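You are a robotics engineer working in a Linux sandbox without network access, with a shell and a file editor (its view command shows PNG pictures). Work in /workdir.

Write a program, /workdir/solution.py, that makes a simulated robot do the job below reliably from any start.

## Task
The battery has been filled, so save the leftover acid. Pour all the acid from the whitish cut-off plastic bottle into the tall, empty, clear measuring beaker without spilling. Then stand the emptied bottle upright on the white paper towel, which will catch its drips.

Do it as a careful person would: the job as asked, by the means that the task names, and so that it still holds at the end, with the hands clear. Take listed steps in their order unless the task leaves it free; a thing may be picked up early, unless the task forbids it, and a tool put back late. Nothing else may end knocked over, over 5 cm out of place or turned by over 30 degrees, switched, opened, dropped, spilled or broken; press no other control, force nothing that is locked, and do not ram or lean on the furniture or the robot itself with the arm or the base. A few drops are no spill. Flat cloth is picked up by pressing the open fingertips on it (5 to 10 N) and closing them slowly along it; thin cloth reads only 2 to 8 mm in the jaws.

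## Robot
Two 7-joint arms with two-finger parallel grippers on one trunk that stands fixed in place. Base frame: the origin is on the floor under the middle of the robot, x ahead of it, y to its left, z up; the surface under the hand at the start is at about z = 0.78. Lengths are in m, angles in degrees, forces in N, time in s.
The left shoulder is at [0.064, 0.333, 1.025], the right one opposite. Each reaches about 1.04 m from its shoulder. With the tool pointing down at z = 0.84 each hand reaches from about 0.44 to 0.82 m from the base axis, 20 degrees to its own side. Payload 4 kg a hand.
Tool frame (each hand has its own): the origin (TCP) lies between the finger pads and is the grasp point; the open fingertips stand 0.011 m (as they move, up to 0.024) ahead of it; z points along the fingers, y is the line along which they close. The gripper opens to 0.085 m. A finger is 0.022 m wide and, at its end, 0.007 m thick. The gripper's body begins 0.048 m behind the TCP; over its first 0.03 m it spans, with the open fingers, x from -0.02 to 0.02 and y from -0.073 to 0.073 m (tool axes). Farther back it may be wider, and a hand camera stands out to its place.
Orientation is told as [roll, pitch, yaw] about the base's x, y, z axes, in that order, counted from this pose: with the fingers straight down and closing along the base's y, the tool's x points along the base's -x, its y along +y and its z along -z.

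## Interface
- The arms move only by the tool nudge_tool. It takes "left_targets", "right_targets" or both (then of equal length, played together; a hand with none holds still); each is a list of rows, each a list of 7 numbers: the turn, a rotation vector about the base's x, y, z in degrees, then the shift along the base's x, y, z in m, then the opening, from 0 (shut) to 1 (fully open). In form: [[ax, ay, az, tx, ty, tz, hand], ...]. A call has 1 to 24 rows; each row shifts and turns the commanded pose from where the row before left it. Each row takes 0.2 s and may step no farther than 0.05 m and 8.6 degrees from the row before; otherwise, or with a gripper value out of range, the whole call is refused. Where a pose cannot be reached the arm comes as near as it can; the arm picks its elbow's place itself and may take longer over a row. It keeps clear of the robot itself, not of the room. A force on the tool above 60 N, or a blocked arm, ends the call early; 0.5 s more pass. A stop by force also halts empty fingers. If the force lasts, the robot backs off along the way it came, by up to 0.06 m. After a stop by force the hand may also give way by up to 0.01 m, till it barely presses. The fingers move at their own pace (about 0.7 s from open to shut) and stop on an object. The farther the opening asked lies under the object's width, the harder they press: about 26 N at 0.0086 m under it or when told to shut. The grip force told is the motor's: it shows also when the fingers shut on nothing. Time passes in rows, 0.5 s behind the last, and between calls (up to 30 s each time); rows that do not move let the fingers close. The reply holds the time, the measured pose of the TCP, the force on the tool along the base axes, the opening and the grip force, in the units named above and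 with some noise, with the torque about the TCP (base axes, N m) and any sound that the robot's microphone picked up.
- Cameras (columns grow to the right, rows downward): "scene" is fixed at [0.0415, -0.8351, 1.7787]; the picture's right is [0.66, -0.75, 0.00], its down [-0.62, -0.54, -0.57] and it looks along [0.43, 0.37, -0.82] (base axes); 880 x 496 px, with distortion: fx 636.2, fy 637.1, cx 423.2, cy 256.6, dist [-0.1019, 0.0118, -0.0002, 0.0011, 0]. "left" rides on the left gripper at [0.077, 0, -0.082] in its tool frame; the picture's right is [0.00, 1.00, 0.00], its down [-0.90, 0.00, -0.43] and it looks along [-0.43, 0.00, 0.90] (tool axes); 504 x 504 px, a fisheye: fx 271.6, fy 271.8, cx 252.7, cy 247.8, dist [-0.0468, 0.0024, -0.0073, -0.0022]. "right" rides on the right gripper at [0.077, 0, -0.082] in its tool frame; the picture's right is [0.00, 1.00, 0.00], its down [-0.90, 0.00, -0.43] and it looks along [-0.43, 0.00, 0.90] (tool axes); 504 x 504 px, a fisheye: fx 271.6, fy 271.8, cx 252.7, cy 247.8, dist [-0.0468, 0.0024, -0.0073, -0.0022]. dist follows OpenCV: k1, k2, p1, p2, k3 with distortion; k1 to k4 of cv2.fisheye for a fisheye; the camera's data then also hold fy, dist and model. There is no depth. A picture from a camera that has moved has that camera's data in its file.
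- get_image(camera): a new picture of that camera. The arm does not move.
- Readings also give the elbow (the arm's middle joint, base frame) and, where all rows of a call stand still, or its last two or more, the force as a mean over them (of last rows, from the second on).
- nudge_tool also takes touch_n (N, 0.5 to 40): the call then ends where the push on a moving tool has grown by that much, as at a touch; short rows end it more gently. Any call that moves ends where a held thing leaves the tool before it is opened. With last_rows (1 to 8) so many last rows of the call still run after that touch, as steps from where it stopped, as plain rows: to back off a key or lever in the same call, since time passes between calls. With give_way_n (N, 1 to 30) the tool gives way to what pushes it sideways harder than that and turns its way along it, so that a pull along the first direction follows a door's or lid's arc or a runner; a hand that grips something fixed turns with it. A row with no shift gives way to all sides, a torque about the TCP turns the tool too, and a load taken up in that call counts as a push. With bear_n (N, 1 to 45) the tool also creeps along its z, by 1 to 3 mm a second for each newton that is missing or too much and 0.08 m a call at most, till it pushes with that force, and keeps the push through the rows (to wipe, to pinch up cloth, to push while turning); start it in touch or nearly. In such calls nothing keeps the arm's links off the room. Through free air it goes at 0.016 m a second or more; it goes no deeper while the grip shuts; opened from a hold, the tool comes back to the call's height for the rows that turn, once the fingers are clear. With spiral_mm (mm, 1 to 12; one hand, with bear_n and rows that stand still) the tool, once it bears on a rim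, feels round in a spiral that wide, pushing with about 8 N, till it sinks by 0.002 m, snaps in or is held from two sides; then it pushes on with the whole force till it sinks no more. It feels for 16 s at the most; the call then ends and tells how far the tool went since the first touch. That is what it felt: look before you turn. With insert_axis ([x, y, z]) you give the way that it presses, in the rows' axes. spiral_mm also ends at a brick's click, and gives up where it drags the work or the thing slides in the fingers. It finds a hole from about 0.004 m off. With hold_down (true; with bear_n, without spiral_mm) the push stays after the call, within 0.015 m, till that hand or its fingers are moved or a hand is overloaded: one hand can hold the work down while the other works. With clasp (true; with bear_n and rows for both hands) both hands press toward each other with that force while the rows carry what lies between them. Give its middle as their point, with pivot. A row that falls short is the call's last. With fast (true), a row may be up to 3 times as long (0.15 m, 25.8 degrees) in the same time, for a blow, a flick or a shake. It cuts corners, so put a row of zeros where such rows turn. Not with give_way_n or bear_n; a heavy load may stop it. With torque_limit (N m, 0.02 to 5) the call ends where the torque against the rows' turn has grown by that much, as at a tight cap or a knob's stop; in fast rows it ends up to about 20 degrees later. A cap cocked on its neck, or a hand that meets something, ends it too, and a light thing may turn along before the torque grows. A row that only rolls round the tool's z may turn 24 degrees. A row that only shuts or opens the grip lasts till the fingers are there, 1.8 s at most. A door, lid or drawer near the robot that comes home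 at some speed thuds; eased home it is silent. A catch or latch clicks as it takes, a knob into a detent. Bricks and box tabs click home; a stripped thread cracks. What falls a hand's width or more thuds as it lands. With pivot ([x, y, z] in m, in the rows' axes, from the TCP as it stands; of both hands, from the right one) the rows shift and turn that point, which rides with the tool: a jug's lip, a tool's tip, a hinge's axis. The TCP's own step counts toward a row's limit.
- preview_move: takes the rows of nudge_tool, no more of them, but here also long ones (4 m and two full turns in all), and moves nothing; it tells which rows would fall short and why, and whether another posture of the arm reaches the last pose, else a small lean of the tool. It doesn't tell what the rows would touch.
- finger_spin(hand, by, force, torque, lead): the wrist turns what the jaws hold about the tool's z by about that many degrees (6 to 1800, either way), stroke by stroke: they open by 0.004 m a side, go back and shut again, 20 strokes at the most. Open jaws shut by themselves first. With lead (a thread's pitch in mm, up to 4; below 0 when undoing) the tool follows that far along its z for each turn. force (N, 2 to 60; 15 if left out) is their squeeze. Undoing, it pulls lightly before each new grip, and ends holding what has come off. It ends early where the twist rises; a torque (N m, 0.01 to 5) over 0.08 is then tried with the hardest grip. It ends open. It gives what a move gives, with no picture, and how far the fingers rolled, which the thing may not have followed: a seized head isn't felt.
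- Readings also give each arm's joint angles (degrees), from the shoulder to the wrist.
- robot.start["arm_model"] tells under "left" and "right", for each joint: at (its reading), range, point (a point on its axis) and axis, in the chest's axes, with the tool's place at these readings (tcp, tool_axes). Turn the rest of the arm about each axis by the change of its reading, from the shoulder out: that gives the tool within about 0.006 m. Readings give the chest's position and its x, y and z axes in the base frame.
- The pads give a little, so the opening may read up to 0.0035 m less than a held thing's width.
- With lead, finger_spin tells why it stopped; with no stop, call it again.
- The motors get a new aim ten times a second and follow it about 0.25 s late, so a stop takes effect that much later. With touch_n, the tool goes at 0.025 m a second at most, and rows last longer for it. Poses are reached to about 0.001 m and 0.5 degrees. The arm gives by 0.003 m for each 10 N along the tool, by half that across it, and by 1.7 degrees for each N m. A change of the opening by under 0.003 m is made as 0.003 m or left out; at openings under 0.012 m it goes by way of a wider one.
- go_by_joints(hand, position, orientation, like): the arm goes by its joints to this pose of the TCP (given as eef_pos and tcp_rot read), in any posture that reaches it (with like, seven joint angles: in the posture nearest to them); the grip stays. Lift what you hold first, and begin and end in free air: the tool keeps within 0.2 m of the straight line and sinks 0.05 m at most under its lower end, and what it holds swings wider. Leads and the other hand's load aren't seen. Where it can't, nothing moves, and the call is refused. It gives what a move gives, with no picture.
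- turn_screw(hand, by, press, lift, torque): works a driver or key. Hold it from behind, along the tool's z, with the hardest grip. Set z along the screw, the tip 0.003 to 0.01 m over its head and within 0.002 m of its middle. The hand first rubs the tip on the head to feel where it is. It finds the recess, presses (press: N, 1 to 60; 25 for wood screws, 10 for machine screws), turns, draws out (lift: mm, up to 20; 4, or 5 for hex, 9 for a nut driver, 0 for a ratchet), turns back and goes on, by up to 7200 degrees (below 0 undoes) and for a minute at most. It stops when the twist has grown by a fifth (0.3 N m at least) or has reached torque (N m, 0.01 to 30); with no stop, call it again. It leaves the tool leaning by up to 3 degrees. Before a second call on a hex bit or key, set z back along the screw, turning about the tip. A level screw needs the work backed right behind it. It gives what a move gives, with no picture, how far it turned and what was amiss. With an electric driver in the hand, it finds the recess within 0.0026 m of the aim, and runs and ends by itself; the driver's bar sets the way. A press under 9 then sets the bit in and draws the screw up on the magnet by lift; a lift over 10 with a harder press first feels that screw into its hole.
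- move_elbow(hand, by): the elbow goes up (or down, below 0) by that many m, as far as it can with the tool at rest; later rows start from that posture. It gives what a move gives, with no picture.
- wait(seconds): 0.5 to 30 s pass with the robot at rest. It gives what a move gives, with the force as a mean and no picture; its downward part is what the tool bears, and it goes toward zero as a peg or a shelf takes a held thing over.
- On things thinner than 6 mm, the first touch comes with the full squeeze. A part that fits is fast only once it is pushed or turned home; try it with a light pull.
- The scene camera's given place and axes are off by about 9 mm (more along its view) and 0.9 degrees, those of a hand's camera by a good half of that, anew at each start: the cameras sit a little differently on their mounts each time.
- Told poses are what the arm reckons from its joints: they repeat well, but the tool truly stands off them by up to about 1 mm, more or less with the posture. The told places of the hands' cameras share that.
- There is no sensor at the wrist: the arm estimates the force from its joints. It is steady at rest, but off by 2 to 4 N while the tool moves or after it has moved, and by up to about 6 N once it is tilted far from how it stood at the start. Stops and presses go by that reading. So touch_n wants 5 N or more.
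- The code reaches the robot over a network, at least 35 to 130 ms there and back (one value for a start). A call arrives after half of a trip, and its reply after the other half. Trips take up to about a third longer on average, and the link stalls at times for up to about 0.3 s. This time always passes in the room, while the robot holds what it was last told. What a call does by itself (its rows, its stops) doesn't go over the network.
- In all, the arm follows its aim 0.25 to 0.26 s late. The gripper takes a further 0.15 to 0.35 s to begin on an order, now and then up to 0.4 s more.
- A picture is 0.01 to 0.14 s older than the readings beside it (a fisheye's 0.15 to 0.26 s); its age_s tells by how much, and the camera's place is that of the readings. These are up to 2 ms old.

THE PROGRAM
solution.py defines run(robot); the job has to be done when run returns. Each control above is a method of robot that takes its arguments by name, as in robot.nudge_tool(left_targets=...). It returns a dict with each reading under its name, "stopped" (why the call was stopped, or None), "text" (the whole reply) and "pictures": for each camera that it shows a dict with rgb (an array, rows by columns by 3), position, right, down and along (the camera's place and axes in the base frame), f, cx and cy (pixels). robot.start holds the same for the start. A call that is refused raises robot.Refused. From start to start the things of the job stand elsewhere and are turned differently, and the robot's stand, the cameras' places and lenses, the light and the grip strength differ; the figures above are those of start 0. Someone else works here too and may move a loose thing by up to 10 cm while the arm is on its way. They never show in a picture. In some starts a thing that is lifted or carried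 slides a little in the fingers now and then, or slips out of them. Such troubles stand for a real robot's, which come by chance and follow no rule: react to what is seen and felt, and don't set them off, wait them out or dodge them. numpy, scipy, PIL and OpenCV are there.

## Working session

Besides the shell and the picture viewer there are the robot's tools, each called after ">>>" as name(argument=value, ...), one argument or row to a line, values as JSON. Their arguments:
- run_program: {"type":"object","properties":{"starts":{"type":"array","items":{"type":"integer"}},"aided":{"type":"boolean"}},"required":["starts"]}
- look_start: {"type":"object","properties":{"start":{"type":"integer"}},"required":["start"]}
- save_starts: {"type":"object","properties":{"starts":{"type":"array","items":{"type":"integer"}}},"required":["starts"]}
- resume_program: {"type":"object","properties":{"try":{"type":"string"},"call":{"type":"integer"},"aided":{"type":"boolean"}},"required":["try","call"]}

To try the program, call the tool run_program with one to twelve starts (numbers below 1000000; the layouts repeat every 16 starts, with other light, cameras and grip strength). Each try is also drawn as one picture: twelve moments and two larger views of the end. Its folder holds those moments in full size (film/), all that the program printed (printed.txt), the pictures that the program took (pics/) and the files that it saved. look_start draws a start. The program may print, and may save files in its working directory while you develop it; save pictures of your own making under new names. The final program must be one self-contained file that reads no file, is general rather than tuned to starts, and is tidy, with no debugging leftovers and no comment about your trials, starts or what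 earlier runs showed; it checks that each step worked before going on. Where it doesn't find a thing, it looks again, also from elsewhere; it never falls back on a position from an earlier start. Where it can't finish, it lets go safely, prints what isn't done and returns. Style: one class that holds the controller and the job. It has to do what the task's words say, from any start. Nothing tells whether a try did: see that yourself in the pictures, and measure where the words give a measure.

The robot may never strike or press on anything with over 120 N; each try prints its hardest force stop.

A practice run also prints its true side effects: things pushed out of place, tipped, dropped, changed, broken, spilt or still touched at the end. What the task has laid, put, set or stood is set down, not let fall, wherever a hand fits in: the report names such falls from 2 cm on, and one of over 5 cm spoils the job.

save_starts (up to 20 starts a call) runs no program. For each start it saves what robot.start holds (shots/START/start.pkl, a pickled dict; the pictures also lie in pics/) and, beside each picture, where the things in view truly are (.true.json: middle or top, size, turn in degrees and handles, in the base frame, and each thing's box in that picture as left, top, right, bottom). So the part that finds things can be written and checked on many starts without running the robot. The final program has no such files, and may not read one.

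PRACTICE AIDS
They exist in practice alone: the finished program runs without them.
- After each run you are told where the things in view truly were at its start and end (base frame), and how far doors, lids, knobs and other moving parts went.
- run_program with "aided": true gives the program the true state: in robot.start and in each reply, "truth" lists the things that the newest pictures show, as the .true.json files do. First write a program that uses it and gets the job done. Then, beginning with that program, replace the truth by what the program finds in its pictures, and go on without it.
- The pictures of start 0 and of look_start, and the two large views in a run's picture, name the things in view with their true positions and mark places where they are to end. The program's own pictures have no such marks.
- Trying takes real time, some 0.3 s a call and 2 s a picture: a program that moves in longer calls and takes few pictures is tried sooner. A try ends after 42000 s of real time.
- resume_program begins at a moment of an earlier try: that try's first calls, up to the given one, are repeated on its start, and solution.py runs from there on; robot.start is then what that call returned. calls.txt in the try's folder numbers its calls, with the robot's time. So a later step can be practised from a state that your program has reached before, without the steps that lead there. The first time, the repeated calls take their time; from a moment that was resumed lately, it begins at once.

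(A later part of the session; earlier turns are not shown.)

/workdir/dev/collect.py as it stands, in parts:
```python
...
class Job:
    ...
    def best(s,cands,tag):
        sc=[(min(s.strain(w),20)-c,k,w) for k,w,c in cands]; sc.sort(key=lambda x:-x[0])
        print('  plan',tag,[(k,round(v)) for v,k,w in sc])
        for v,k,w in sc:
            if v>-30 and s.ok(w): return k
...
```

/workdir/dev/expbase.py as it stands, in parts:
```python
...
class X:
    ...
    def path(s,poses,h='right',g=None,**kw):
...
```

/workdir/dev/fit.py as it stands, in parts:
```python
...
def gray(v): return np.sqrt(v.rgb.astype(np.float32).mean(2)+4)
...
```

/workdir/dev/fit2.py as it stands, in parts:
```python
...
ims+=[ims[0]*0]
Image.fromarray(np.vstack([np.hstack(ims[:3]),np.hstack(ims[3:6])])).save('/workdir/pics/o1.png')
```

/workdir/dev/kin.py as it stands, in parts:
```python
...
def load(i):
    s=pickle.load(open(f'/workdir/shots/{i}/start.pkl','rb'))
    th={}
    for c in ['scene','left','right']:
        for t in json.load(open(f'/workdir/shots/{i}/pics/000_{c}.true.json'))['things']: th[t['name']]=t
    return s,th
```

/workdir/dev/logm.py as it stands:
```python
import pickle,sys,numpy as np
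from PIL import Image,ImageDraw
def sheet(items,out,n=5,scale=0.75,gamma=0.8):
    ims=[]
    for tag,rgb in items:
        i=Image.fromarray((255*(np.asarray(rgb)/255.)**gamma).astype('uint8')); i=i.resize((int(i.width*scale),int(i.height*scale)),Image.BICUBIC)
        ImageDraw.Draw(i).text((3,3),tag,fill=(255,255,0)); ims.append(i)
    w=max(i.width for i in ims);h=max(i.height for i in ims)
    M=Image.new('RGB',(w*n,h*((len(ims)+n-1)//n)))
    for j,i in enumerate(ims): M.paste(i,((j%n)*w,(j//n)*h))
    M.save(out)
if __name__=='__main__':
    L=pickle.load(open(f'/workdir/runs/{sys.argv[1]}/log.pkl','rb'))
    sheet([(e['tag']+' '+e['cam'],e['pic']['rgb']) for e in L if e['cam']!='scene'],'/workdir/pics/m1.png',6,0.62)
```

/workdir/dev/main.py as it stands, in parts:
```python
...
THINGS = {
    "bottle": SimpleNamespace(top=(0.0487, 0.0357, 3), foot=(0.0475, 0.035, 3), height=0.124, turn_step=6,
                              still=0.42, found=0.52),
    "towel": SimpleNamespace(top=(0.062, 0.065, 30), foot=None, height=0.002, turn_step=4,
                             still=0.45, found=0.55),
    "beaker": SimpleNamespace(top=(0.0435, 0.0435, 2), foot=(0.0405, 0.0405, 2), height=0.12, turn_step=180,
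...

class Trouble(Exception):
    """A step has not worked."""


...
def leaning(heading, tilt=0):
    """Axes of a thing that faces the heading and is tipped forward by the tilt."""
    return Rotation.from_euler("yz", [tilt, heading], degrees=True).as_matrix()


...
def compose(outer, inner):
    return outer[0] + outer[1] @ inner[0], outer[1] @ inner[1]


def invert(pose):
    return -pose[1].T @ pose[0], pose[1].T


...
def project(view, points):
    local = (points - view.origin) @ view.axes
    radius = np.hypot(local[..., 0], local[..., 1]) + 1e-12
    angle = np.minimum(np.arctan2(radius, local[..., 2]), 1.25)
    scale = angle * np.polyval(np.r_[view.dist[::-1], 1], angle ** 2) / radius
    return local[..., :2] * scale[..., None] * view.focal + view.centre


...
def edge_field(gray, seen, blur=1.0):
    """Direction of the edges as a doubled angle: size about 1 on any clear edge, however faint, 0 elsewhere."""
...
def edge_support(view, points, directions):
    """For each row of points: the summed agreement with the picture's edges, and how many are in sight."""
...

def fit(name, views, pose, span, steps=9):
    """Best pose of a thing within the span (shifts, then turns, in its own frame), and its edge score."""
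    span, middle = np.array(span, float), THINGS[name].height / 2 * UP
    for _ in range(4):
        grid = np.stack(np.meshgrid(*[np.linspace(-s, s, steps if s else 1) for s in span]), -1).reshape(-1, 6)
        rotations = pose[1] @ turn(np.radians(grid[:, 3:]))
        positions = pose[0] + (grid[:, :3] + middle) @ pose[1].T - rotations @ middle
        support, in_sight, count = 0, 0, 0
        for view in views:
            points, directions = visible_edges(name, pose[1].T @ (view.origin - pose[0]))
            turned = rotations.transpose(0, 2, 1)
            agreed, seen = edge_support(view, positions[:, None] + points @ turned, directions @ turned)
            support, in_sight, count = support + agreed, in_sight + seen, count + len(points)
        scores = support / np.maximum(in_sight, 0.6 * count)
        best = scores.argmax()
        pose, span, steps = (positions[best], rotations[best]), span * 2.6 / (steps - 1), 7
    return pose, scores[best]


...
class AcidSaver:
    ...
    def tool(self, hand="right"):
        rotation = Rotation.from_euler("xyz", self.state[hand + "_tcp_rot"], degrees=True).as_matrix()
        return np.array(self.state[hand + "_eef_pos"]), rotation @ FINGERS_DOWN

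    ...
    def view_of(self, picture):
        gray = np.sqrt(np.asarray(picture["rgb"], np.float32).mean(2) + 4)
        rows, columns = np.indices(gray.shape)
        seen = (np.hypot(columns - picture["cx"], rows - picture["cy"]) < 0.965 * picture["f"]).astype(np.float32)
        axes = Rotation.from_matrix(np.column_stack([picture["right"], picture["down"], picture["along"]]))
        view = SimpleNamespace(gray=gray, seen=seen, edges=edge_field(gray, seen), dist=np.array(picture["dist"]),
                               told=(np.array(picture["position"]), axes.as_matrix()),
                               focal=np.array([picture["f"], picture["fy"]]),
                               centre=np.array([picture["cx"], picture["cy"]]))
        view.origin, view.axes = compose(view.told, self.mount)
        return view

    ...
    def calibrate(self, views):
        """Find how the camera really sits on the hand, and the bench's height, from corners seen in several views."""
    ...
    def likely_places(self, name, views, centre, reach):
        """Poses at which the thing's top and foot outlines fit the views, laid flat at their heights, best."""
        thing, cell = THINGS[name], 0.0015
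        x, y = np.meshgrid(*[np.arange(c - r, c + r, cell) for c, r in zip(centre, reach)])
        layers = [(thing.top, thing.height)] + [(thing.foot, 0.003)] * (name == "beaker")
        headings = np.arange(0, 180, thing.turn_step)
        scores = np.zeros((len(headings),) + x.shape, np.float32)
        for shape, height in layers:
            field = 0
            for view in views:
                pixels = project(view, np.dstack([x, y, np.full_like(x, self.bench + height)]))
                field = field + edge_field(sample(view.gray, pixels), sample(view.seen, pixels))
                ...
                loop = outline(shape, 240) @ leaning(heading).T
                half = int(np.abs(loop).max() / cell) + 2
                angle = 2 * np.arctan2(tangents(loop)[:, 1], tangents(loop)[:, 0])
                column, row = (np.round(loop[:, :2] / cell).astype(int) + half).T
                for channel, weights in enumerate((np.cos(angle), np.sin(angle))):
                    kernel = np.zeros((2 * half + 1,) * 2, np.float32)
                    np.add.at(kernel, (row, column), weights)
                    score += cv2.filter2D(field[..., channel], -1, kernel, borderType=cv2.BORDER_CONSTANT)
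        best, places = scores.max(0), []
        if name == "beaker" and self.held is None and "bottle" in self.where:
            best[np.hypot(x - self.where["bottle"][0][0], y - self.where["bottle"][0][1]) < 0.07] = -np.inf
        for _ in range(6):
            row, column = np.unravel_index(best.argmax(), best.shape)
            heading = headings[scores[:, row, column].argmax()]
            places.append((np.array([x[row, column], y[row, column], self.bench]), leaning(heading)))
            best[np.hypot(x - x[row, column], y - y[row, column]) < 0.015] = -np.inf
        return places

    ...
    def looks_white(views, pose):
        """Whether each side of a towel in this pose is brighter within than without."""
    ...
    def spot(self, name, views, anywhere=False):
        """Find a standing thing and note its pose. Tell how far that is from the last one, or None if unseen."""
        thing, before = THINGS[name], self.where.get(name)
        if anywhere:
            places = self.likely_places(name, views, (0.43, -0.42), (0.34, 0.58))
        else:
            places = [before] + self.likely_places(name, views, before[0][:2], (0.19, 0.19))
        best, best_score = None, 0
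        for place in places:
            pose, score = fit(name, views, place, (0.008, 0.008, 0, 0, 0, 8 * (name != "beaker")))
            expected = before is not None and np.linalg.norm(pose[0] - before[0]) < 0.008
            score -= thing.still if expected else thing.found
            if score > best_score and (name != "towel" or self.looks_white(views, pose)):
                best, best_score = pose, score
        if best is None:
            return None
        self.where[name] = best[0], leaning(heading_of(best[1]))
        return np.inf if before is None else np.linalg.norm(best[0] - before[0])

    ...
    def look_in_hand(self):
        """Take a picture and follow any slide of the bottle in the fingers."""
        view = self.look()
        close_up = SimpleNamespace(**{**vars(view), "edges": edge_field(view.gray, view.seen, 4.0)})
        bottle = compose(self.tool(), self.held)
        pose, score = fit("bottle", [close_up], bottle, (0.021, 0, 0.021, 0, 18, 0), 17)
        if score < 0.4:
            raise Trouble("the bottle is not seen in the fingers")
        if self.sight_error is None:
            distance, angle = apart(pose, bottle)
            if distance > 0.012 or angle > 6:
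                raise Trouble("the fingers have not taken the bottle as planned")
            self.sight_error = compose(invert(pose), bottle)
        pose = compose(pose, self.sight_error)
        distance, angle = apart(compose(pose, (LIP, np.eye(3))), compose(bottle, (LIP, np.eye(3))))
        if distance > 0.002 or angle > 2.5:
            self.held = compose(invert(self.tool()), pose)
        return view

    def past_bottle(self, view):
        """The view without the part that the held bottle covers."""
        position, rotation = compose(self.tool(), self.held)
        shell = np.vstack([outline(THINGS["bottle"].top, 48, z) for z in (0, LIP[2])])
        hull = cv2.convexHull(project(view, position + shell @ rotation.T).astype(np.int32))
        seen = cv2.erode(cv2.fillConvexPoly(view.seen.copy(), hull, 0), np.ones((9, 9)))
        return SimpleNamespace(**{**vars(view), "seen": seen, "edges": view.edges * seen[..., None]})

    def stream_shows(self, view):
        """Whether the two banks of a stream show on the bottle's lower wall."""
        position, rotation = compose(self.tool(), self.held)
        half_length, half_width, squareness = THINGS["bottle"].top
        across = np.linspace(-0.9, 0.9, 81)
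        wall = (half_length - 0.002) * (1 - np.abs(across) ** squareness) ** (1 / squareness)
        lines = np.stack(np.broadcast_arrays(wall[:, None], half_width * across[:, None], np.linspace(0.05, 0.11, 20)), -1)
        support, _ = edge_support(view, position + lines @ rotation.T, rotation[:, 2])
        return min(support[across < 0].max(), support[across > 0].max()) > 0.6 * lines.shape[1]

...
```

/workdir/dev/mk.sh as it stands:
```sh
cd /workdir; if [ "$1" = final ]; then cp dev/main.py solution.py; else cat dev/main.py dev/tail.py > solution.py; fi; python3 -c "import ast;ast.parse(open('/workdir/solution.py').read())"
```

```bash
cd /workdir/dev; cat > off.py <<'EOF'
import pickle,sys,time,numpy as np
import main as M
from main import *
np.set_printoptions(precision=4,suppress=True,linewidth=170)
NAME={'bottle':'cut-off plastic bottle','beaker':'tall measuring beaker','towel':'white paper towel'}
def job(i=0):
    return AcidSaver(SimpleNamespace(start=pickle.load(open(f'/workdir/shots/{i%16}/start.pkl','rb'))))
def tpose(e,n):
    t=e['truth'][NAME[n]]; return np.r_[t['centre'][:2],0.78],leaning((t.get('yaw') or 0)%180-180)
def margins(j,n,views,tp,anywhere=False):
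    places=j.likely_places(n,views,(0.43,-0.42),(0.34,0.58)) if anywhere else [tp]+j.likely_places(n,views,tp[0][:2],(0.19,0.19))
    F=[fit(n,views,p,(0.008,0.008,0,0,0,8*(n!='beaker'))) for p in places]
    if n=='towel': F=[(p,s*j.looks_white(views,p)) for p,s in F]
    d=[np.linalg.norm(p[0]-tp[0]) for p,s in F]
    near=max([(s,x) for (p,s),x in zip(F,d) if x<0.012]+[(0,0)]); far=max([(s,x) for (p,s),x in zip(F,d) if x>=0.012]+[(0,0)])
    found=any(x<0.012 for x in d[(0 if anywhere else 1):])
    return '%s %.2f e%2.0f%s/%.2f@%3.0f'%(n[:3],near[0],near[1]*1e3,' ' if found else '!',far[0],far[1]*1e3)
if __name__=='__main__':
  for run in ['005_start7','005_start13']:
    L=[e for e in pickle.load(open(f'/workdir/runs/{run}/log.pkl','rb')) if e['cam']=='right']; j=job()
    V=[j.view_of(e['pic']) for e in L[:4]]; t=time.time(); j.calibrate(V); print(j.mount[0],j.bench,time.time()-t)
    j.where={n:tpose(L[3],n) for n in NAME}
    print([margins(j,n,V[1:],tpose(L[3],n),True) for n in NAME],time.time()-t)
    for e in L:
        j.state=e['state']; v=j.view_of(e['pic']); j.where={n:tpose(e,n) for n in NAME}; t=time.time()
        if e['tag'] in('grasped','topgrasp'): j.held=compose(invert(j.tool()),tpose(e,'bottle')); j.sight_error=None
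        if e['tag'] in('top2','back'): j.held=None
        if j.held is None: print('%8s'%e['tag'],' | '.join(margins(j,n,[v],tpose(e,n)) for n in NAME),round(time.time()-t,1))
        else:
            j.look=lambda:v; h=j.held; j.look_in_hand()
            print('%8s'%e['tag'],'slid' if j.held is not h else '','stream',j.stream_shows(v),margins(j,'beaker',[j.past_bottle(v)],tpose(e,'beaker')),margins(j,'towel',[v],tpose(e,'towel')))
EOF
python3 off.py
```

```text
[-0.0002  0.003   0.0111] 0.7796461688063304 0.6519815921783447
['bot 0.58 e 2 /0.30@ 17', 'bea 0.42 e 1 /0.15@398', 'tow 0.72 e 1 /0.00@763'] 4.918843746185303
   start bot 0.82 e 2 /0.39@ 41 | bea 0.62 e 1 /0.28@191 | tow 0.91 e 1 /0.50@140 1.0
      s1 bot 0.84 e 2 /0.43@ 23 | bea 0.58 e 1 /0.43@193 | tow 0.89 e 1 /0.00@164 1.0
      s2 bot 0.70 e 2 /0.42@ 20 | bea 0.29 e 1 /0.25@138 | tow 0.83 e 2 /0.00@153 1.1
      s3 bot 0.23 e 2!/0.32@ 97 | bea 0.41 e 2 /0.27@118 | tow 0.00 e 0!/0.00@192 1.0
    top0 bot 0.81 e 2 /0.36@106 | bea 0.52 e 1 /0.28@201 | tow 0.89 e 1 /0.00@ 98 1.0
    top1 bot 0.70 e 2 /0.40@144 | bea 0.49 e 1 /0.19@ 89 | tow 0.87 e 1 /0.00@150 1.1
topgrasp  stream True bea 0.39 e 2 /0.23@ 15 tow 0.86 e 1 /0.00@ 34
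  turned  stream True bea 0.18 e 2 /0.23@184 tow 0.75 e 1 /0.51@ 17
    top2 bot 0.77 e 2 /0.33@145 | bea 0.62 e 2 /0.36@202 | tow 0.87 e 1 /0.45@ 22 1.1
   side0 bot 0.88 e 1 /0.36@ 17 | bea 0.49 e 2 /0.29@207 | tow 0.64 e 1 /0.49@ 34 1.0
   side1 bot 0.82 e 1 /0.38@ 89 | bea 0.26 e 1 /0.22@ 99 | tow 0.00 e 1!/0.00@155 1.1
   side2 bot 0.67 e 1 /0.32@ 21 | bea 0.24 e 2 /0.22@216 | tow 0.00 e 8!/0.00@172 1.1
 grasped  stream False bea 0.25 e 2 /0.22@205 tow 0.00 e 0!/0.37@121
  lifted  stream False bea 0.20 e 2 /0.26@209 tow 0.00 e 0!/0.00@186
     aim  stream False bea 0.38 e 2 /0.31@206 tow 0.00 e 0!/0.44@ 72
  pour36  stream False bea 0.00 e 0!/0.34@202 tow 0.00 e 3!/0.00@148
  pour46  stream False bea 0.10 e 2!/0.35@201 tow 0.00 e 7 /0.00@144
  pour66  stream False bea 0.29 e 1!/0.43@200 tow 0.60 e 4 /0.00@151
  pour86  stream False bea 0.44 e 1 /0.42@196 tow 0.69 e 3 /0.00@154
 pour108  stream False bea 0.47 e 1 /0.33@195 tow 0.84 e 0 /0.00@ 17
 drained  stream False bea 0.44 e 2 /0.33@194 tow 0.83 e 0 /0.00@ 25
    aim2  stream False bea 0.29 e 1 /0.28@201 tow 0.00 e11!/0.42@ 73
   hover  stream False bea 0.33 e 3 /0.27@176 tow 0.40 e 2 /0.00@148
    back bot 0.54 e 1 /0.26@ 99 | bea 0.39 e 5 /0.28@ 43 | tow 0.83 e 2 /0.00@ 19 1.0
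    end0 bot 0.66 e 1 /0.28@167 | bea 0.37 e 1 /0.31@220 | tow 0.82 e 2 /0.44@ 15 1.1
    end1 bot 0.71 e 2 /0.30@ 15 | bea 0.05 e 4!/0.43@206 | tow 0.81 e 1 /0.37@ 17 1.0
    end2 bot 0.39 e 2!/0.28@114 | bea 0.37 e 1 /0.35@198 | tow 0.67 e 1 /0.41@133 1.0
[-0.0039  0.0025  0.0012] 0.7789417107746385 0.5063345432281494
['bot 0.72 e 2 /0.40@ 14', 'bea 0.55 e 2 /0.18@447', 'tow 0.59 e 2 /0.52@553'] 4.638136863708496
   start bot 0.82 e 1 /0.44@ 33 | bea 0.63 e 2 /0.22@129 | tow 0.90 e 2 /0.53@ 15 1.0
      s1 bot 0.83 e 2 /0.35@128 | bea 0.73 e 2 /0.26@152 | tow 0.90 e 2 /0.50@ 13 1.0
      s2 bot 0.66 e 1 /0.48@ 22 | bea 0.41 e 1 /0.29@184 | tow 0.87 e 1 /0.43@ 21 1.1
      s3 bot 0.75 e 2 /0.41@ 19 | bea 0.54 e 1 /0.31@169 | tow 0.00 e 0!/0.00@180 1.0
   side0 bot 0.88 e 2 /0.39@ 17 | bea 0.59 e 1 /0.39@229 | tow 0.40 e 3 /0.00@150 1.0
   side1 bot 0.80 e 1 /0.34@100 | bea 0.45 e 1 /0.27@143 | tow 0.00 e 4!/0.00@185 1.1
   side2 bot 0.75 e 1 /0.25@ 22 | bea 0.35 e 2 /0.18@108 | tow 0.00 e 9!/0.00@205 1.2
 grasped  stream False bea 0.38 e 2 /0.27@ 82 tow 0.00 e 0!/0.00@202
  lifted  stream False bea 0.40 e 2 /0.30@219 tow 0.00 e 0!/0.00@203
     aim  stream False bea 0.40 e 1 /0.34@241 tow 0.00 e11!/0.00@152
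  pour36  stream False bea 0.00 e 0!/0.24@155 tow 0.00 e 6 /0.41@162
  pour46  stream False bea 0.10 e 2!/0.28@156 tow 0.00 e 6!/0.37@165
  pour66  stream True bea 0.36 e 2!/0.33@194 tow 0.00 e 2!/0.00@189
  pour86  stream False bea 0.49 e 2 /0.31@ 20 tow 0.00 e 4 /0.00@ 93
 pour108  stream False bea 0.46 e 1 /0.21@ 85 tow 0.72 e 2 /0.37@ 28
 drained  stream False bea 0.46 e 2 /0.20@ 40 tow 0.70 e 2 /0.34@ 29
    aim2  stream False bea 0.35 e 1!/0.37@241 tow 0.00 e 6 /0.42@ 79
   hover  stream False bea 0.27 e12!/0.33@ 91 tow 0.00 e 8 /0.00@165
    back bot 0.66 e 2 /0.35@ 88 | bea 0.33 e 1 /0.19@ 84 | tow 0.83 e 2 /0.46@ 20 0.9
    end0 bot 0.46 e 1 /0.34@124 | bea 0.40 e 0 /0.19@103 | tow 0.80 e 2 /0.43@ 15 1.0
    end1 bot 0.63 e 3 /0.39@ 31 | bea 0.31 e 2 /0.37@237 | tow 0.78 e 1 /0.52@ 19 1.0
    end2 bot 0.67 e 3 /0.35@ 17 | bea 0.47 e 2 /0.23@137 | tow 0.72 e 2 /0.53@134 1.1
```

```bash
cd /workdir/dev; cat > t1.py <<'EOF'
from off import *
from PIL import Image
ims=[]
HAND=np.array([(0,.68),(.27,.68),(.40,.50),(.32,.32),(.32,.13),(.46,.13),(.62,.36),(.9,.42),(.9,1),(0,1)])
for i in (0,7,9,12):
    p=pickle.load(open(f'/workdir/shots/{i}/start.pkl','rb'))['pictures']['right']; im=(255*(p['rgb']/255.)**.6).astype('uint8').copy()
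    for s in(1,-1): cv2.polylines(im,[(HAND*[s,1]*p['f']+[p['cx'],p['cy']]).astype(np.int32)],True,(255,0,0))
    ims.append(im)
for run in ['005_start7','005_start13']:
    L=[e for e in pickle.load(open(f'/workdir/runs/{run}/log.pkl','rb')) if e['cam']=='right']; j=job()
    V=[j.view_of(e['pic']) for e in L[:4]]; j.calibrate(V)
    for e in L:
        j.state=e['state']; v=j.view_of(e['pic'])
        if e['tag']=='grasped': j.held=compose(invert(j.tool()),tpose(e,'bottle'))
        if e['tag'] in('pour66','pour86','pour108','drained'):
            position, rotation = compose(j.tool(), j.held); a,b,sq=THINGS['bottle'].top
            across=np.linspace(-.9,.9,37); wall=(a-.002)*(1-np.abs(across)**sq)**(1/sq)
            lines=np.stack(np.broadcast_arrays(wall[:,None],b*across[:,None],np.linspace(.04,.11,20)),-1); W=position+lines@rotation.T
            v.edges=edge_field(v.gray,v.seen,3); s,_=edge_support(v,W,rotation[:,2]); print(e['tag'],np.round(s/2).astype(int))
            im=v.gray*0; im=e['pic']['rgb'].copy()
            for q in project(v,W[::6]).reshape(-1,2): cv2.circle(im,(int(q[0]),int(q[1])),1,(255,0,0),-1)
            ims.append(im)
Image.fromarray(np.vstack([np.hstack(ims[i:i+4]) for i in (0,4,8)])).save('/workdir/pics/o1.png')
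EOF
python3 t1.py
```

```text
pour66 [ 3  3  5  6  4  3  1  0  0  0  0  0  0  0  0  0  0  0  0  0  0  0  0  0  0  0 -1  0  0  1  3  4  6  5  3  3  3]
pour86 [1 2 2 4 5 6 5 3 1 0 0 0 0 0 0 0 0 0 0 0 0 0 1 2 2 2 1 1 2 4 4 5 5 3 1 1 2]
pour108 [ 1  1 -1 -1  1  2  2  1  0  0 -1 -1 -1 -1 -1 -2 -1 -1 -1 -1  0  0 -1 -1  0  1  1  2  2  1  0  0  0 -1 -1 -1 -1]
drained [ 1  1 -1 -1  1  2  2  1  0  0 -1 -1 -1 -1 -1 -1 -1 -1 -1 -1  0  0  0  0  1  1  2  2  1  1  0  0  0 -1 -1 -1 -1]
pour66 [ 5  5  7  5  4  3  1  0  0 -1 -1 -1 -1 -2 -2 -2 -1 -1 -1 -1 -1 -1 -1 -1 -1 -1 -1  1  3  5  7  7  6  5  4  5  5]
pour86 [3 3 3 5 7 7 6 3 1 0 0 0 0 0 0 0 0 0 0 0 0 1 2 2 2 2 1 3 6 7 8 6 5 3 4 4 3]
pour108 [ 3  2  0  1  1  0  0 -1 -2 -2 -2 -1 -1 -1 -1 -1 -1 -2 -2 -1 -1 -1 -1 -1  0  0  0  0  0  0  0  0  1  1  2  2  2]
drained [ 3  2  0  1  1  0 -1 -1 -2 -2 -2 -2 -2 -1 -1 -1 -1 -2 -2 -1 -1 -1 -1 -1  0  0  0  0  0  0  0  0  1  1  2  2  2]
```

View /workdir/pics/o1.png

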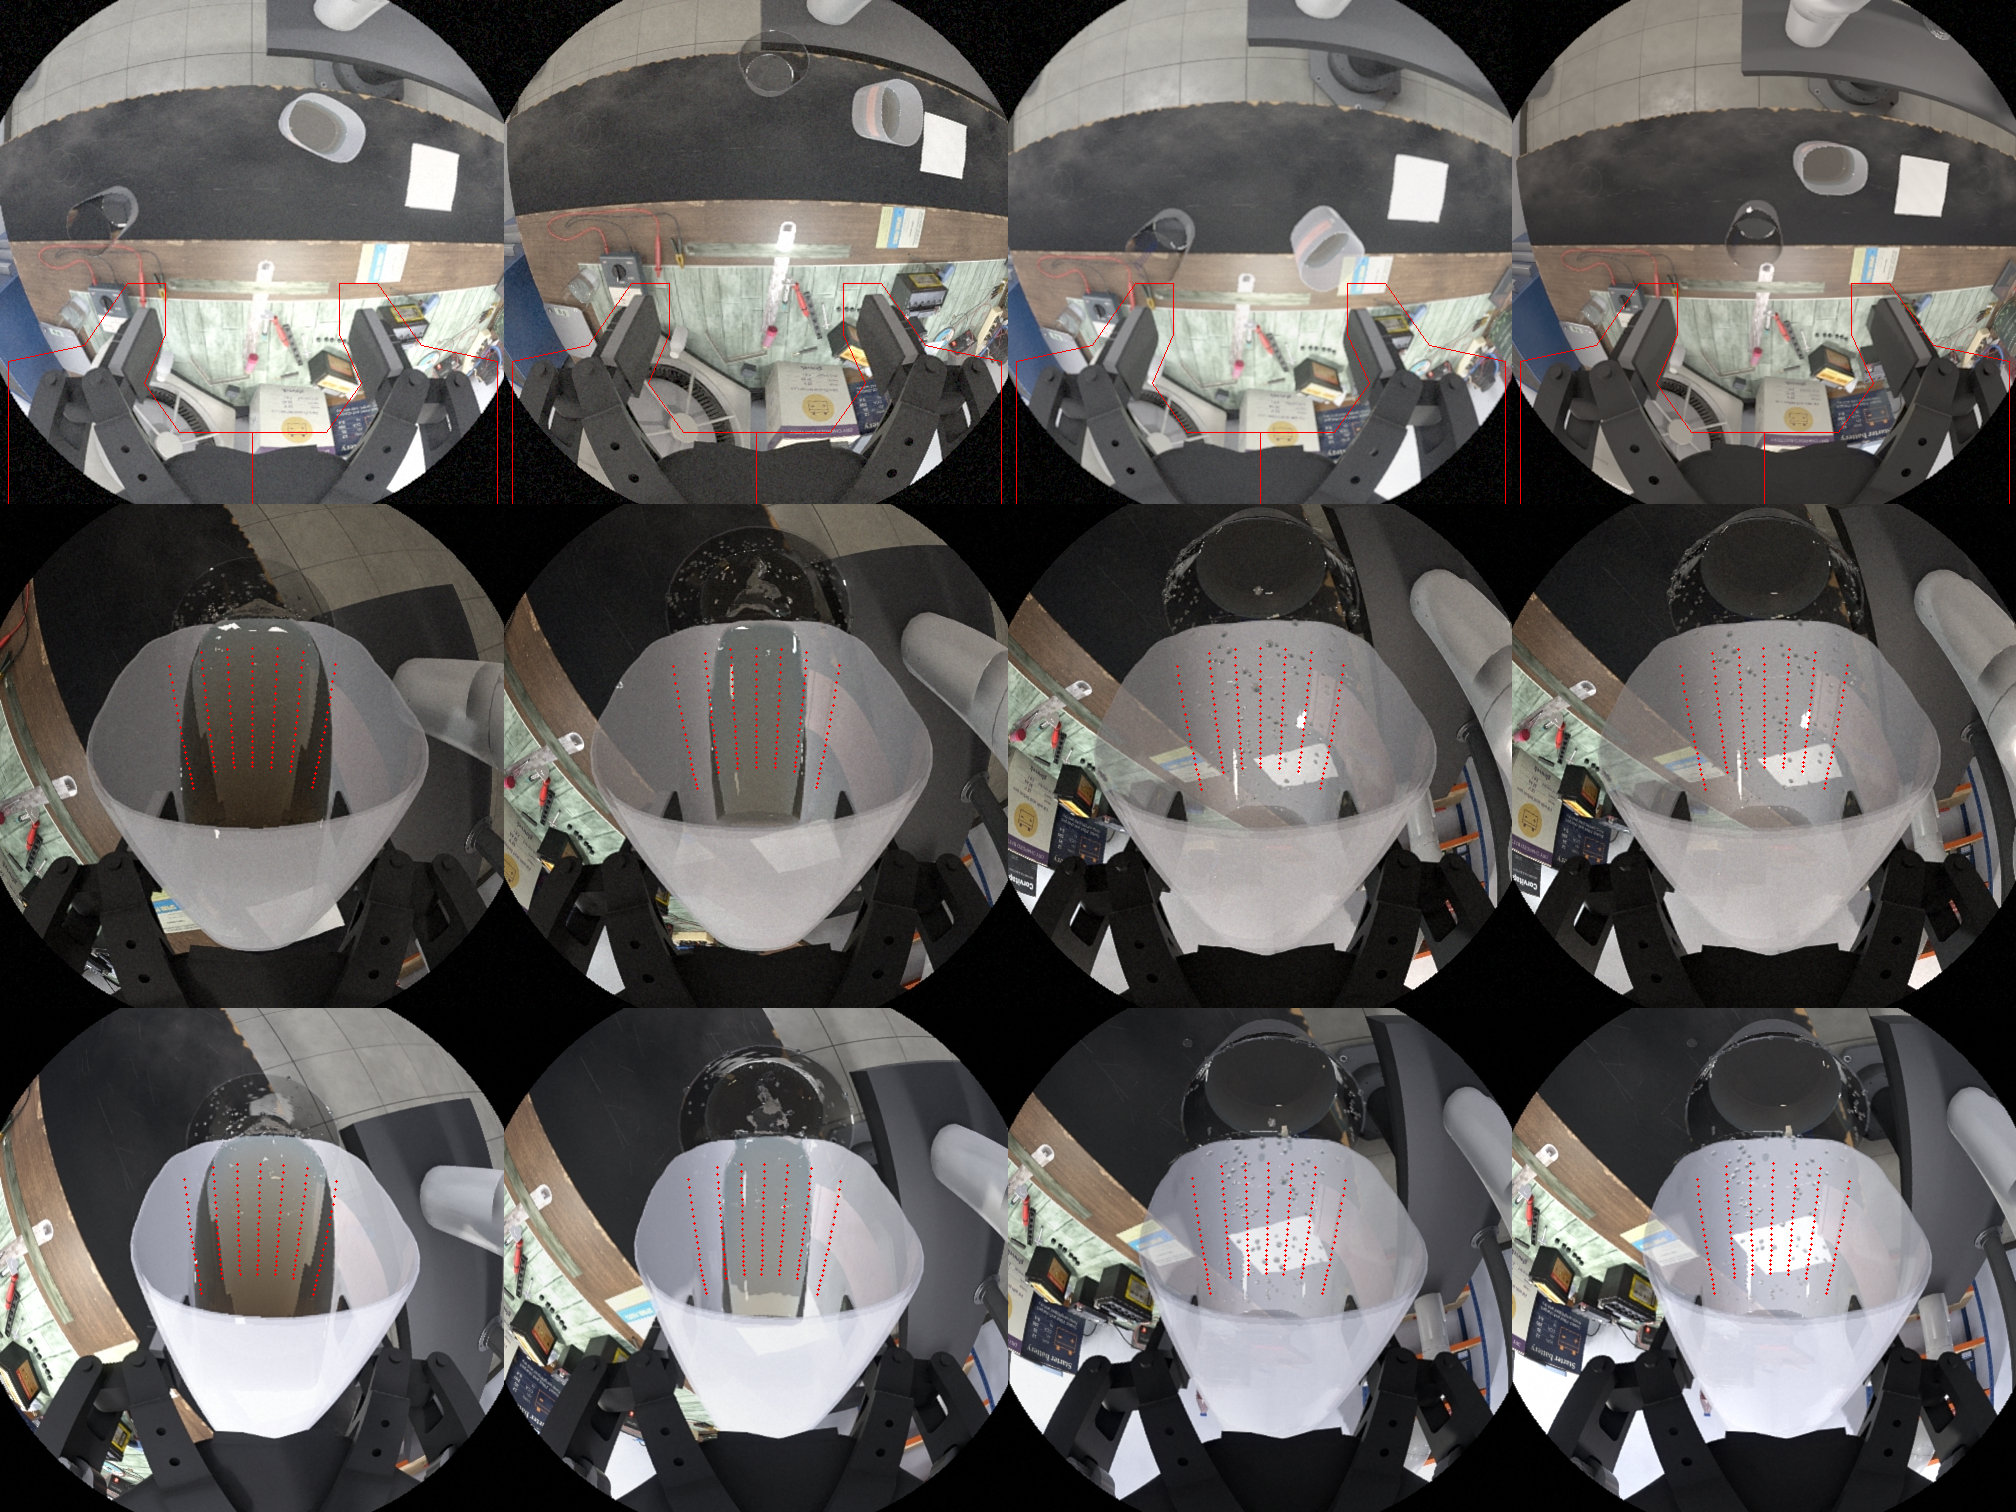

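```bash
cd /workdir/dev; python3 - <<'EOF'
s=open('main.py').read()
def rep(a,b,n=1):
    global s
    assert s.count(a)==n,(a,s.count(a)); s=s.replace(a,b)
rep('''

class Trouble(''','''# The right half of what the hand covers in its own camera's picture, in focal lengths from the middle.
HAND_IN_PICTURE = np.array([(0, 0.7), (0.27, 0.7), (0.41, 0.5), (0.33, 0.32), (0.33, 0.15), (0.46, 0.15),
                            (0.62, 0.38), (1, 0.45), (1, 1), (0, 1)])


class Trouble(''')
rep('''        rows, columns = np.indices(gray.shape)
        seen = (np.hypot(columns - picture["cx"], rows - picture["cy"]) < 0.965 * picture["f"]).astype(np.float32)
        axes = Rotation.from_matrix(np.column_stack([picture["right"], picture["down"], picture["along"]]))
        view = SimpleNamespace(gray=gray, seen=seen, edges=edge_field(gray, seen), dist=np.array(picture["dist"]),
                               told=(np.array(picture["position"]), axes.as_matrix()),
                               focal=np.array([picture["f"], picture["fy"]]),
                               centre=np.array([picture["cx"], picture["cy"]]))
''','''        focal, centre = np.array([picture["f"], picture["fy"]]), np.array([picture["cx"], picture["cy"]])
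        rows, columns = np.indices(gray.shape)
        lens = (np.hypot(columns - centre[0], rows - centre[1]) < 0.965 * focal[0]).astype(np.float32)
        hand = [(HAND_IN_PICTURE * (side, 1) * focal + centre).astype(np.int32) for side in (-1, 1)]
        seen = cv2.fillPoly(lens.copy(), hand, 0)
        axes = Rotation.from_matrix(np.column_stack([picture["right"], picture["down"], picture["along"]]))
        view = SimpleNamespace(gray=gray, lens=lens, seen=seen, edges=edge_field(gray, seen), focal=focal,
                               centre=centre, dist=np.array(picture["dist"]),
                               told=(np.array(picture["position"]), axes.as_matrix()))
''')
rep('''def fit(name,''','''def close_up(view):
    """The view with coarse edges and nothing left out, for what is right before the lens."""
    return SimpleNamespace(**{**vars(view), "seen": view.lens, "edges": edge_field(view.gray, view.lens, 4.0)})


def fit(name,''')
rep('''        close_up = SimpleNamespace(**{**vars(view), "edges": edge_field(view.gray, view.seen, 4.0)})
''','')
rep('[close_up], bottle','[close_up(view)], bottle')
rep('''        lines = np.stack(np.broadcast_arrays(wall[:, None], half_width * across[:, None], np.linspace(0.05, 0.11, 20)), -1)
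        support, _ = edge_support(view, position + lines @ rotation.T, rotation[:, 2])
        return min(support[across < 0].max(), support[across > 0].max()) > 0.6 * lines.shape[1]''','''        heights = np.linspace(0.04, 0.11, 20)
        lines = np.stack(np.broadcast_arrays(wall[:, None], half_width * across[:, None], heights), -1)
        support, _ = edge_support(close_up(view), position + lines @ rotation.T, rotation[:, 2])
        return min(support[across < 0].max(), support[across > 0].max()) > 0.5 * len(heights)''')
rep('np.linspace(-0.9, 0.9, 81)','np.linspace(-0.75, 0.75, 40)')
rep('np.arange(c - r, c + r, cell)','np.arange(c - r - 0.07, c + r + 0.07, cell)')
rep('''        best, places = scores.max(0), []
''','''        best, places = scores.max(0), []
        best[(np.abs(x - centre[0]) > reach[0]) | (np.abs(y - centre[1]) > reach[1])] = -np.inf
''')
rep('(0.43, -0.42), (0.34, 0.58)','(0.42, -0.42), (0.28, 0.5)')
rep('(0.19, 0.19)','(0.11, 0.11)')
open('main.py','w').write(s)
s=open('off.py').read().replace('(0.43,-0.42),(0.34,0.58)','(0.42,-0.42),(0.28,0.5)').replace('(0.19,0.19)','(0.11,0.11)'); open('off.py','w').write(s)
EOF
python3 off.py | grep -E "^\[|s2|s3|aim|pour|drain|side0"; sh mk.sh
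```

```text
[-0.0001  0.0032  0.0115] 0.7796835801659503 0.5626347064971924
['bot 0.77 e 2 /0.20@321', 'bea 0.52 e 1 /0.15@398', 'tow 0.86 e 1 /0.00@763'] 4.801223993301392
      s2 bot 0.70 e 2 /0.42@ 19 | bea 0.39 e 1 /0.25@138 | tow 0.84 e 2 /0.00@101 1.1
      s3 bot 0.22 e 2!/0.33@157 | bea 0.60 e 1 /0.25@117 | tow 0.00 e 0!/0.07@118 0.9
   side0 bot 0.89 e 2 /0.37@ 18 | bea 0.49 e 2 /0.20@127 | tow 0.80 e 1 /0.38@ 39 1.0
     aim  stream False bea 0.38 e 3 /0.25@103 tow 0.00 e 0!/0.00@121
  pour36  stream False bea 0.00 e 0!/0.20@145 tow 0.00 e 0!/0.00@152
  pour46  stream False bea 0.09 e 1!/0.21@ 86 tow 0.00 e 8!/0.00@113
  pour66  stream True bea 0.28 e 1!/0.23@120 tow 0.63 e 3 /0.00@ 39
  pour86  stream False bea 0.44 e 1 /0.21@123 tow 0.71 e 2 /0.00@151
 pour108  stream False bea 0.47 e 1 /0.21@111 tow 0.85 e 0 /0.00@ 22
 drained  stream False bea 0.46 e 1 /0.19@116 tow 0.83 e 1 /0.00@ 25
    aim2  stream False bea 0.29 e 1 /0.24@104 tow 0.00 e 0!/0.00@120
[-0.0039  0.0024  0.0012] 0.7789668063201696 0.39458489418029785
['bot 0.72 e 2 /0.40@ 15', 'bea 0.62 e 2 /0.18@447', 'tow 0.87 e 2 /0.00@633'] 4.71468448638916
      s2 bot 0.66 e 1 /0.48@ 22 | bea 0.48 e 2 /0.19@ 88 | tow 0.87 e 1 /0.43@ 21 1.0
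      s3 bot 0.75 e 2 /0.41@ 19 | bea 0.66 e 1 /0.24@135 | tow 0.00 e 0!/0.00@ 66 0.9
   side0 bot 0.88 e 2 /0.42@ 17 | bea 0.59 e 1 /0.19@117 | tow 0.51 e 1 /0.00@124 1.0
     aim  stream False bea 0.41 e 1 /0.23@133 tow 0.00 e 2!/0.47@ 80
  pour36  stream False bea 0.00 e 0!/0.19@144 tow 0.00 e12 /0.00@112
  pour46  stream False bea 0.10 e 1!/0.24@119 tow 0.00 e 7!/0.00@122
  pour66  stream True bea 0.38 e 3 /0.20@117 tow 0.00 e 2!/0.00@ 98
  pour86  stream True bea 0.50 e 2 /0.31@ 20 tow 0.00 e 4 /0.00@ 93
 pour108  stream False bea 0.47 e 1 /0.21@ 85 tow 0.72 e 2 /0.37@ 28
 drained  stream False bea 0.46 e 2 /0.20@ 19 tow 0.70 e 2 /0.34@ 29
    aim2  stream False bea 0.35 e 1 /0.22@133 tow 0.41 e 2 /0.43@ 78
```

>>> run_program(
  starts=[0,9],
  aided=true,
)

```text
start 0: the program ran to its end; ended at 148 s after 75 calls; force stops 0; side effects: none; picture: runs/007_start0/film.png
truly, at the start (base frame, m): cut-off plastic bottle middle [0.315, -0.398, 0.843], turned -115.0 degrees; tall measuring beaker middle [0.448, -0.739, 0.84], turned 118.0 degrees; white paper towel middle [0.38, -0.13, 0.781], its own corners [[0.318, -0.065, 0.783], [0.318, -0.195, 0.784], [0.442, -0.195, 0.78], [0.442, -0.066, 0.782]], 100% lying open; tarnished steel ruler middle [0.618, -0.5, 0.781], turned -91.0 degrees; white business card middle [0.568, -0.193, 0.78], turned 0.0 degrees
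truly, at the end (base frame, m): cut-off plastic bottle middle [0.377, -0.127, 0.843], turned -60.0 degrees; tall measuring beaker middle [0.448, -0.739, 0.84], turned 118.0 degrees; white paper towel middle [0.381, -0.125, 0.781], its own corners [[0.317, -0.065, 0.784], [0.324, -0.194, 0.784], [0.448, -0.184, 0.78], [0.435, -0.055, 0.782]], 100% lying open; black meter lead middle [0.551, -0.822, 0.783]; voltmeter clip jaw middle [0.621, -0.68, 0.785], turned to -0.0 degrees (shut 0.0, open 27.0); voltmeter clip middle [0.622, -0.67, 0.785], turned 5.0 degrees; red test probe middle [0.639, -0.723, 0.788], turned -8.0 degrees; voltmeter dial middle [0.652, -0.81, 0.815], turned to 0.0 degrees (shut 0.0, open 55.0); red probe lead middle [0.553, -0.88, 0.782]; needle voltmeter middle [0.678, -0.81, 0.797], turned -90.0 degrees; wallet flap middle [0.636, 0.322, 0.795], turned to -0.0 degrees (shut 0.0, open 178.0); black wallet middle [0.636, 0.322, 0.788], turned -115.0 degrees; red flux brush middle [0.651, 0.446, 0.793], turned -37.0 degrees; tarnished steel ruler middle [0.618, -0.5, 0.781], turned -91.0 degrees; red flux brush middle [0.66, 0.473, 0.793], turned -36.0 degrees; clear water cup middle [0.695, -0.925, 0.823], turned -90.0 degrees
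truly, parts that move: wallet flap turns from 0 (shut) to 178 (open) degrees: -0 at the start, -0 to -0 on the way, -0 at the end; voltmeter clip jaw turns from 0 (shut) to 27 (open) degrees: -0 at the start, -0 to -0 on the way, -0 at the end; wide syringe plunger slides from 0 (shut) to 42 (open) mm: -0 at the start, -0 to -0 on the way, -0 at the end; tweezers arm turns from 0 (shut) to 5 (open) degrees: -0 at the start, -0 to -0 on the way, -0 at the end; voltmeter dial turns from 0 (shut) to 55 (open) degrees: 0 at the start, 0 to 0 on the way, 0 at the end; fan switch turns from -12 (shut) to 12 (open) degrees: -12 at the start, -12 to -12 on the way, -12 at the end
cal [ 2.  -4.4  8.3] 0.7796 [3 bot 0.79/0.36  e1] [3 tow 0.88/0.49  e4] [3 bea 0.58/0.18  e2] plan True [4 bot 0.88/0.39 d1 e2] [4 bea 0.48/0.20 d3 e5] [5 bot 0.71/0.34 d1 e3] [6 bot 0.67/0.33 d1 e4] plan [-114, 1] [9 bea 0.61/0.28 d3 e1] [10 bea 0.67/0.20 d1 e2] <16 0.51> <17 0.49> stream False plan [-60, 1] [18 tow 0.69/0.40 d2 e2] <19 SLID 0.48 [ 2.6 16.3] 10.5> Starting over: something keeps the bottle from coming down
down z0.8262   MOVED 113.7 cut-off p [0.378, -0.13, 0.862] [0.377, -0.127, 0.843] -59.0 -60.0
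[22 bot 0.00/0.33 LOST e5] [22 tow 0.83/0.48 d4 e3] [22 bea 0.44/0.14 d2 e3] [22 bot 0.00/0.43 LOST e5] [23 bot 0.00/0.29 LOST e5] [23 bot 0.00/0.38 LOST e5] [24 bot 0.00/0.31 LOST e5] [24 bot 0.00/0.50 LOST e5] [25 bot 0.26/0.35 LOST e5] [25 bot 0.58/0.44 d4 e3] Done: the acid is in the beaker and the bottle stands on the towel.
t 139.7

start 9: the program ran to its end; ended at 206 s after 122 calls; force stops 0; side effects: none; picture: runs/007_start9/film.png
truly, at the start (base frame, m): cut-off plastic bottle middle [0.519, -0.337, 0.843], turned 140.0 degrees; tall measuring beaker middle [0.518, -0.596, 0.84], turned 18.0 degrees; white paper towel middle [0.43, -0.13, 0.781], its own corners [[0.368, -0.065, 0.783], [0.368, -0.195, 0.784], [0.492, -0.195, 0.78], [0.492, -0.066, 0.782]], 100% lying open; white business card middle [0.618, -0.192, 0.78], turned 1.0 degrees; tarnished steel ruler middle [0.668, -0.5, 0.781], turned -91.0 degrees
truly, at the end (base frame, m): cut-off plastic bottle middle [0.43, -0.137, 0.843], turned 120.0 degrees; tall measuring beaker middle [0.518, -0.601, 0.84], turned 18.0 degrees; white paper towel middle [0.43, -0.13, 0.781], its own corners [[0.368, -0.065, 0.783], [0.368, -0.195, 0.784], [0.492, -0.195, 0.78], [0.492, -0.066, 0.782]], 100% lying open; voltmeter clip middle [0.672, -0.67, 0.785], turned 5.0 degrees; tarnished steel ruler middle [0.668, -0.5, 0.781], turned -91.0 degrees; voltmeter clip jaw middle [0.671, -0.68, 0.785], turned to -0.0 degrees (shut 0.0, open 27.0); red test probe middle [0.689, -0.723, 0.788], turned -8.0 degrees; black meter lead middle [0.601, -0.822, 0.783]; bright steel ruler middle [0.748, -0.481, 0.78], turned 172.0 degrees; voltmeter dial middle [0.702, -0.81, 0.815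], turned to 0.0 degrees (shut 0.0, open 55.0); wide syringe plunger middle [0.751, -0.459, 0.788], slid to -0.0 (shut 0.0, open 0.042); wide syringe middle [0.783, -0.461, 0.787], turned -4.0 degrees; wallet flap middle [0.686, 0.322, 0.795], turned to -0.0 degrees (shut 0.0, open 178.0); black wallet middle [0.686, 0.322, 0.788], turned -115.0 degrees; red flux brush middle [0.701, 0.446, 0.793], turned -37.0 degrees; chrome tweezers middle [0.803, -0.486, 0.785], turned 0.0 degrees
truly, parts that move: wallet flap turns from 0 (shut) to 178 (open) degrees: -0 at the start, -0 to -0 on the way, -0 at the end; voltmeter clip jaw turns from 0 (shut) to 27 (open) degrees: -0 at the start, -0 to -0 on the way, -0 at the end; wide syringe plunger slides from 0 (shut) to 42 (open) mm: -0 at the start, -0 to -0 on the way, -0 at the end; tweezers arm turns from 0 (shut) to 5 (open) degrees: -0 at the start, -0 to -0 on the way, -0 at the end; voltmeter dial turns from 0 (shut) to 55 (open) degrees: 0 at the start, 0 to 0 on the way, 0 at the end
cal [ 6.7 -0.2 -0.2] 0.7804 [3 bot 0.62/0.27  e4] [3 tow 0.89/0.43  e6] [3 bea 0.54/0.16  e2] plan [-40, -85, 0.0] [4 bot 0.71/0.43 d4 e4] [4 bea 0.46/0.22 d4 e5] [5 bot 0.57/0.33 d2 e5] down z0.8773 [8 bot 0.69/0.37 d3 e3] plan True [9 bot 0.75/0.42 d1 e4] [9 bea 0.43/0.18 d3 e7] [10 bot 0.56/0.39 d1 e3] [11 bot 0.52/0.37 d3 e4] plan [-98, 1] [14 bea 0.48/0.25 d4 e3] <15 SLID 0.78 [1.2 0.5] -2.8> [15 bea 0.46/0.25 d5 e8] <22 0.51> stream False plan [-70, 1] Starting over: the bottle has left the fingers
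  MOVED 123.9 cut-off p [0.52, -0.556, 0.974] [0.525, -0.31, 0.843] -101.0 56.0
[25 bot 0.64/0.20 d26 e4] [25 tow 0.89/0.44 d1 e6] [25 bea 0.44/0.16 d1 e4] plan [-124, -85, 0.0] [26 bot 0.69/0.35 d2 e3] [26 bea 0.16/0.14 LOST e4] [27 bot 0.60/0.27 d3 e2] <29 SLID 0.66 [2.9 3.1] 0.2> down z0.8766   MOVED 162.5 cut-off p [0.525, -0.31, 0.852] [0.525, -0.308, 0.843] 95.0 96.0
[30 bot 0.65/0.37 d2 e3] plan True [31 bot 0.75/0.30 d2 e4] [31 bea 0.35/0.20 d3 e4] [32 bot 0.62/0.45 d1 e3] [33 bot 0.58/0.37 d2 e4] plan [-60, 1] <36 SLID 0.74 [-2.   8.6] -0.3> [36 tow 0.66/0.37 d5 e3] <37 SLID 0.55 [1.  1.7] -0.9> down z0.8359   MOVED 197.3 cut-off p [0.432, -0.137, 0.861] [0.43, -0.137, 0.843] 120.0 120.0
[39 bot 0.44/0.28 d6 e3] [39 tow 0.68/0.34 d2 e4] Done: the acid is in the beaker and the bottle stands on the towel.
t 199.9
```

```bash
cd /workdir; python3 dev/logm.py 007_start9; cp pics/m1.png pics/m2.png; python3 - <<'EOF'
import pickle,sys
sys.path.insert(0,'dev')
from logm import sheet
L=pickle.load(open('runs/007_start0/log.pkl','rb'))
sheet([(e['tag'],e['pic']['rgb']) for e in L[8:11]+L[17:]],'pics/m1.png',5,0.75)
for r in ('007_start0','007_start9'):
  L=pickle.load(open(f'runs/{r}/log.pkl','rb'))
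  for e in L[(17 if r[-1]=='0' else 12):]:
    t=e['truth']['cut-off plastic bottle']; s=e['state']
    if e['held'] is not None: print(e['tag'],s['time_s'],s['right_eef_pos'],s['right_grip_width'],s['right_finger_force'],t['centre'],t.get('tilt'),e['truth']['tall measuring beaker']['centre'])
EOF
cut -c1-200 runs/007_start9/calls.txt | sed -n 55,80p
```

```text
pour17 71.3 [0.4616, -0.7021, 0.9871] 0.068 11.6 [0.463, -0.699, 0.977] 108 [0.448, -0.739, 0.84]
stand_on18 87.1 [0.3453, -0.0758, 0.9146] 0.0684 11.4 [0.35, -0.083, 0.908] 42 [0.448, -0.739, 0.84]
stand_on19 90.8 [0.373, -0.1212, 0.8625] 0.0684 12.4 [0.378, -0.13, 0.862] 0 [0.448, -0.739, 0.84]
grasp12 64.8 [0.5138, -0.3237, 0.8432] 0.068 23.0 [0.514, -0.34, 0.843] 0 [0.518, -0.596, 0.84]
pick_up13 66.7 [0.5144, -0.3233, 0.8577] 0.068 22.2 [0.515, -0.34, 0.857] 0 [0.518, -0.596, 0.84]
aim14 70.8 [0.5471, -0.3985, 0.9259] 0.068 22.8 [0.546, -0.413, 0.919] 26 [0.518, -0.596, 0.84]
aim15 73.6 [0.5382, -0.4504, 0.9028] 0.0677 21.8 [0.537, -0.464, 0.892] 31 [0.518, -0.596, 0.84]
pour16 77.0 [0.5254, -0.5187, 0.9601] 0.0677 21.1 [0.525, -0.532, 0.949] 34 [0.518, -0.6, 0.84]
pour17 80.7 [0.5259, -0.5169, 0.955] 0.0677 21.4 [0.525, -0.527, 0.942] 46 [0.518, -0.601, 0.84]
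pour18 84.4 [0.5264, -0.5199, 0.9579] 0.0677 20.9 [0.526, -0.527, 0.943] 58 [0.518, -0.601, 0.84]
pour19 88.2 [0.5241, -0.5259, 0.9644] 0.0677 21.9 [0.524, -0.529, 0.949] 71 [0.518, -0.601, 0.84]
pour20 91.9 [0.5227, -0.5365, 0.9697] 0.0677 20.8 [0.524, -0.536, 0.953] 82 [0.518, -0.601, 0.84]
pour21 95.6 [0.5225, -0.5488, 0.9782] 0.0677 20.1 [0.524, -0.544, 0.962] 95 [0.518, -0.601, 0.84]
pour22 102.9 [0.5178, -0.5648, 0.9879] 0.0677 20.1 [0.52, -0.556, 0.974] 107 [0.518, -0.601, 0.84]
grasp28 150.5 [0.5238, -0.308, 0.8767] 0.0688 24.3 [0.522, -0.309, 0.843] 0 [0.518, -0.601, 0.84]
turn_bot29 155.2 [0.5237, -0.3081, 0.8857] 0.0688 23.8 [0.525, -0.31, 0.852] 0 [0.518, -0.601, 0.84]
grasp34 178.3 [0.5215, -0.2927, 0.8424] 0.068 17.2 [0.523, -0.309, 0.843] 0 [0.518, -0.601, 0.84]
pick_up35 180.7 [0.5213, -0.2926, 0.8568] 0.068 18.6 [0.523, -0.309, 0.857] 0 [0.518, -0.601, 0.84]
stand_on36 184.9 [0.3901, -0.0725, 0.9148] 0.0677 17.5 [0.398, -0.086, 0.911] 41 [0.518, -0.601, 0.84]
stand_on37 188.8 [0.4238, -0.1237, 0.8538] 0.0677 17.1 [0.432, -0.137, 0.861] 1 [0.518, -0.601, 0.84]
55 91.9 s nudge_tool
56 91.9 s get_image
57 95.6 s nudge_tool
58 95.7 s get_image
59 99.3 s nudge_tool
60 102.9 s wait
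61 103.0 s get_image
62 107.5 s nudge_tool
63 111.7 s nudge_tool
64 112.2 s preview_move
65 114.2 s nudge_tool
66 115.4 s nudge_tool
67 117.8 s nudge_tool
68 119.4 s nudge_tool
69 122.5 s go_by_joints
70 123.9 s nudge_tool
71 124.0 s get_image
72 126.9 s nudge_tool
73 126.9 s get_image
74 129.7 s nudge_tool
75 129.8 s get_image
76 134.7 s preview_move
77 137.3 s nudge_tool
78 137.4 s get_image
79 139.6 s nudge_tool
80 139.7 s get_image
```

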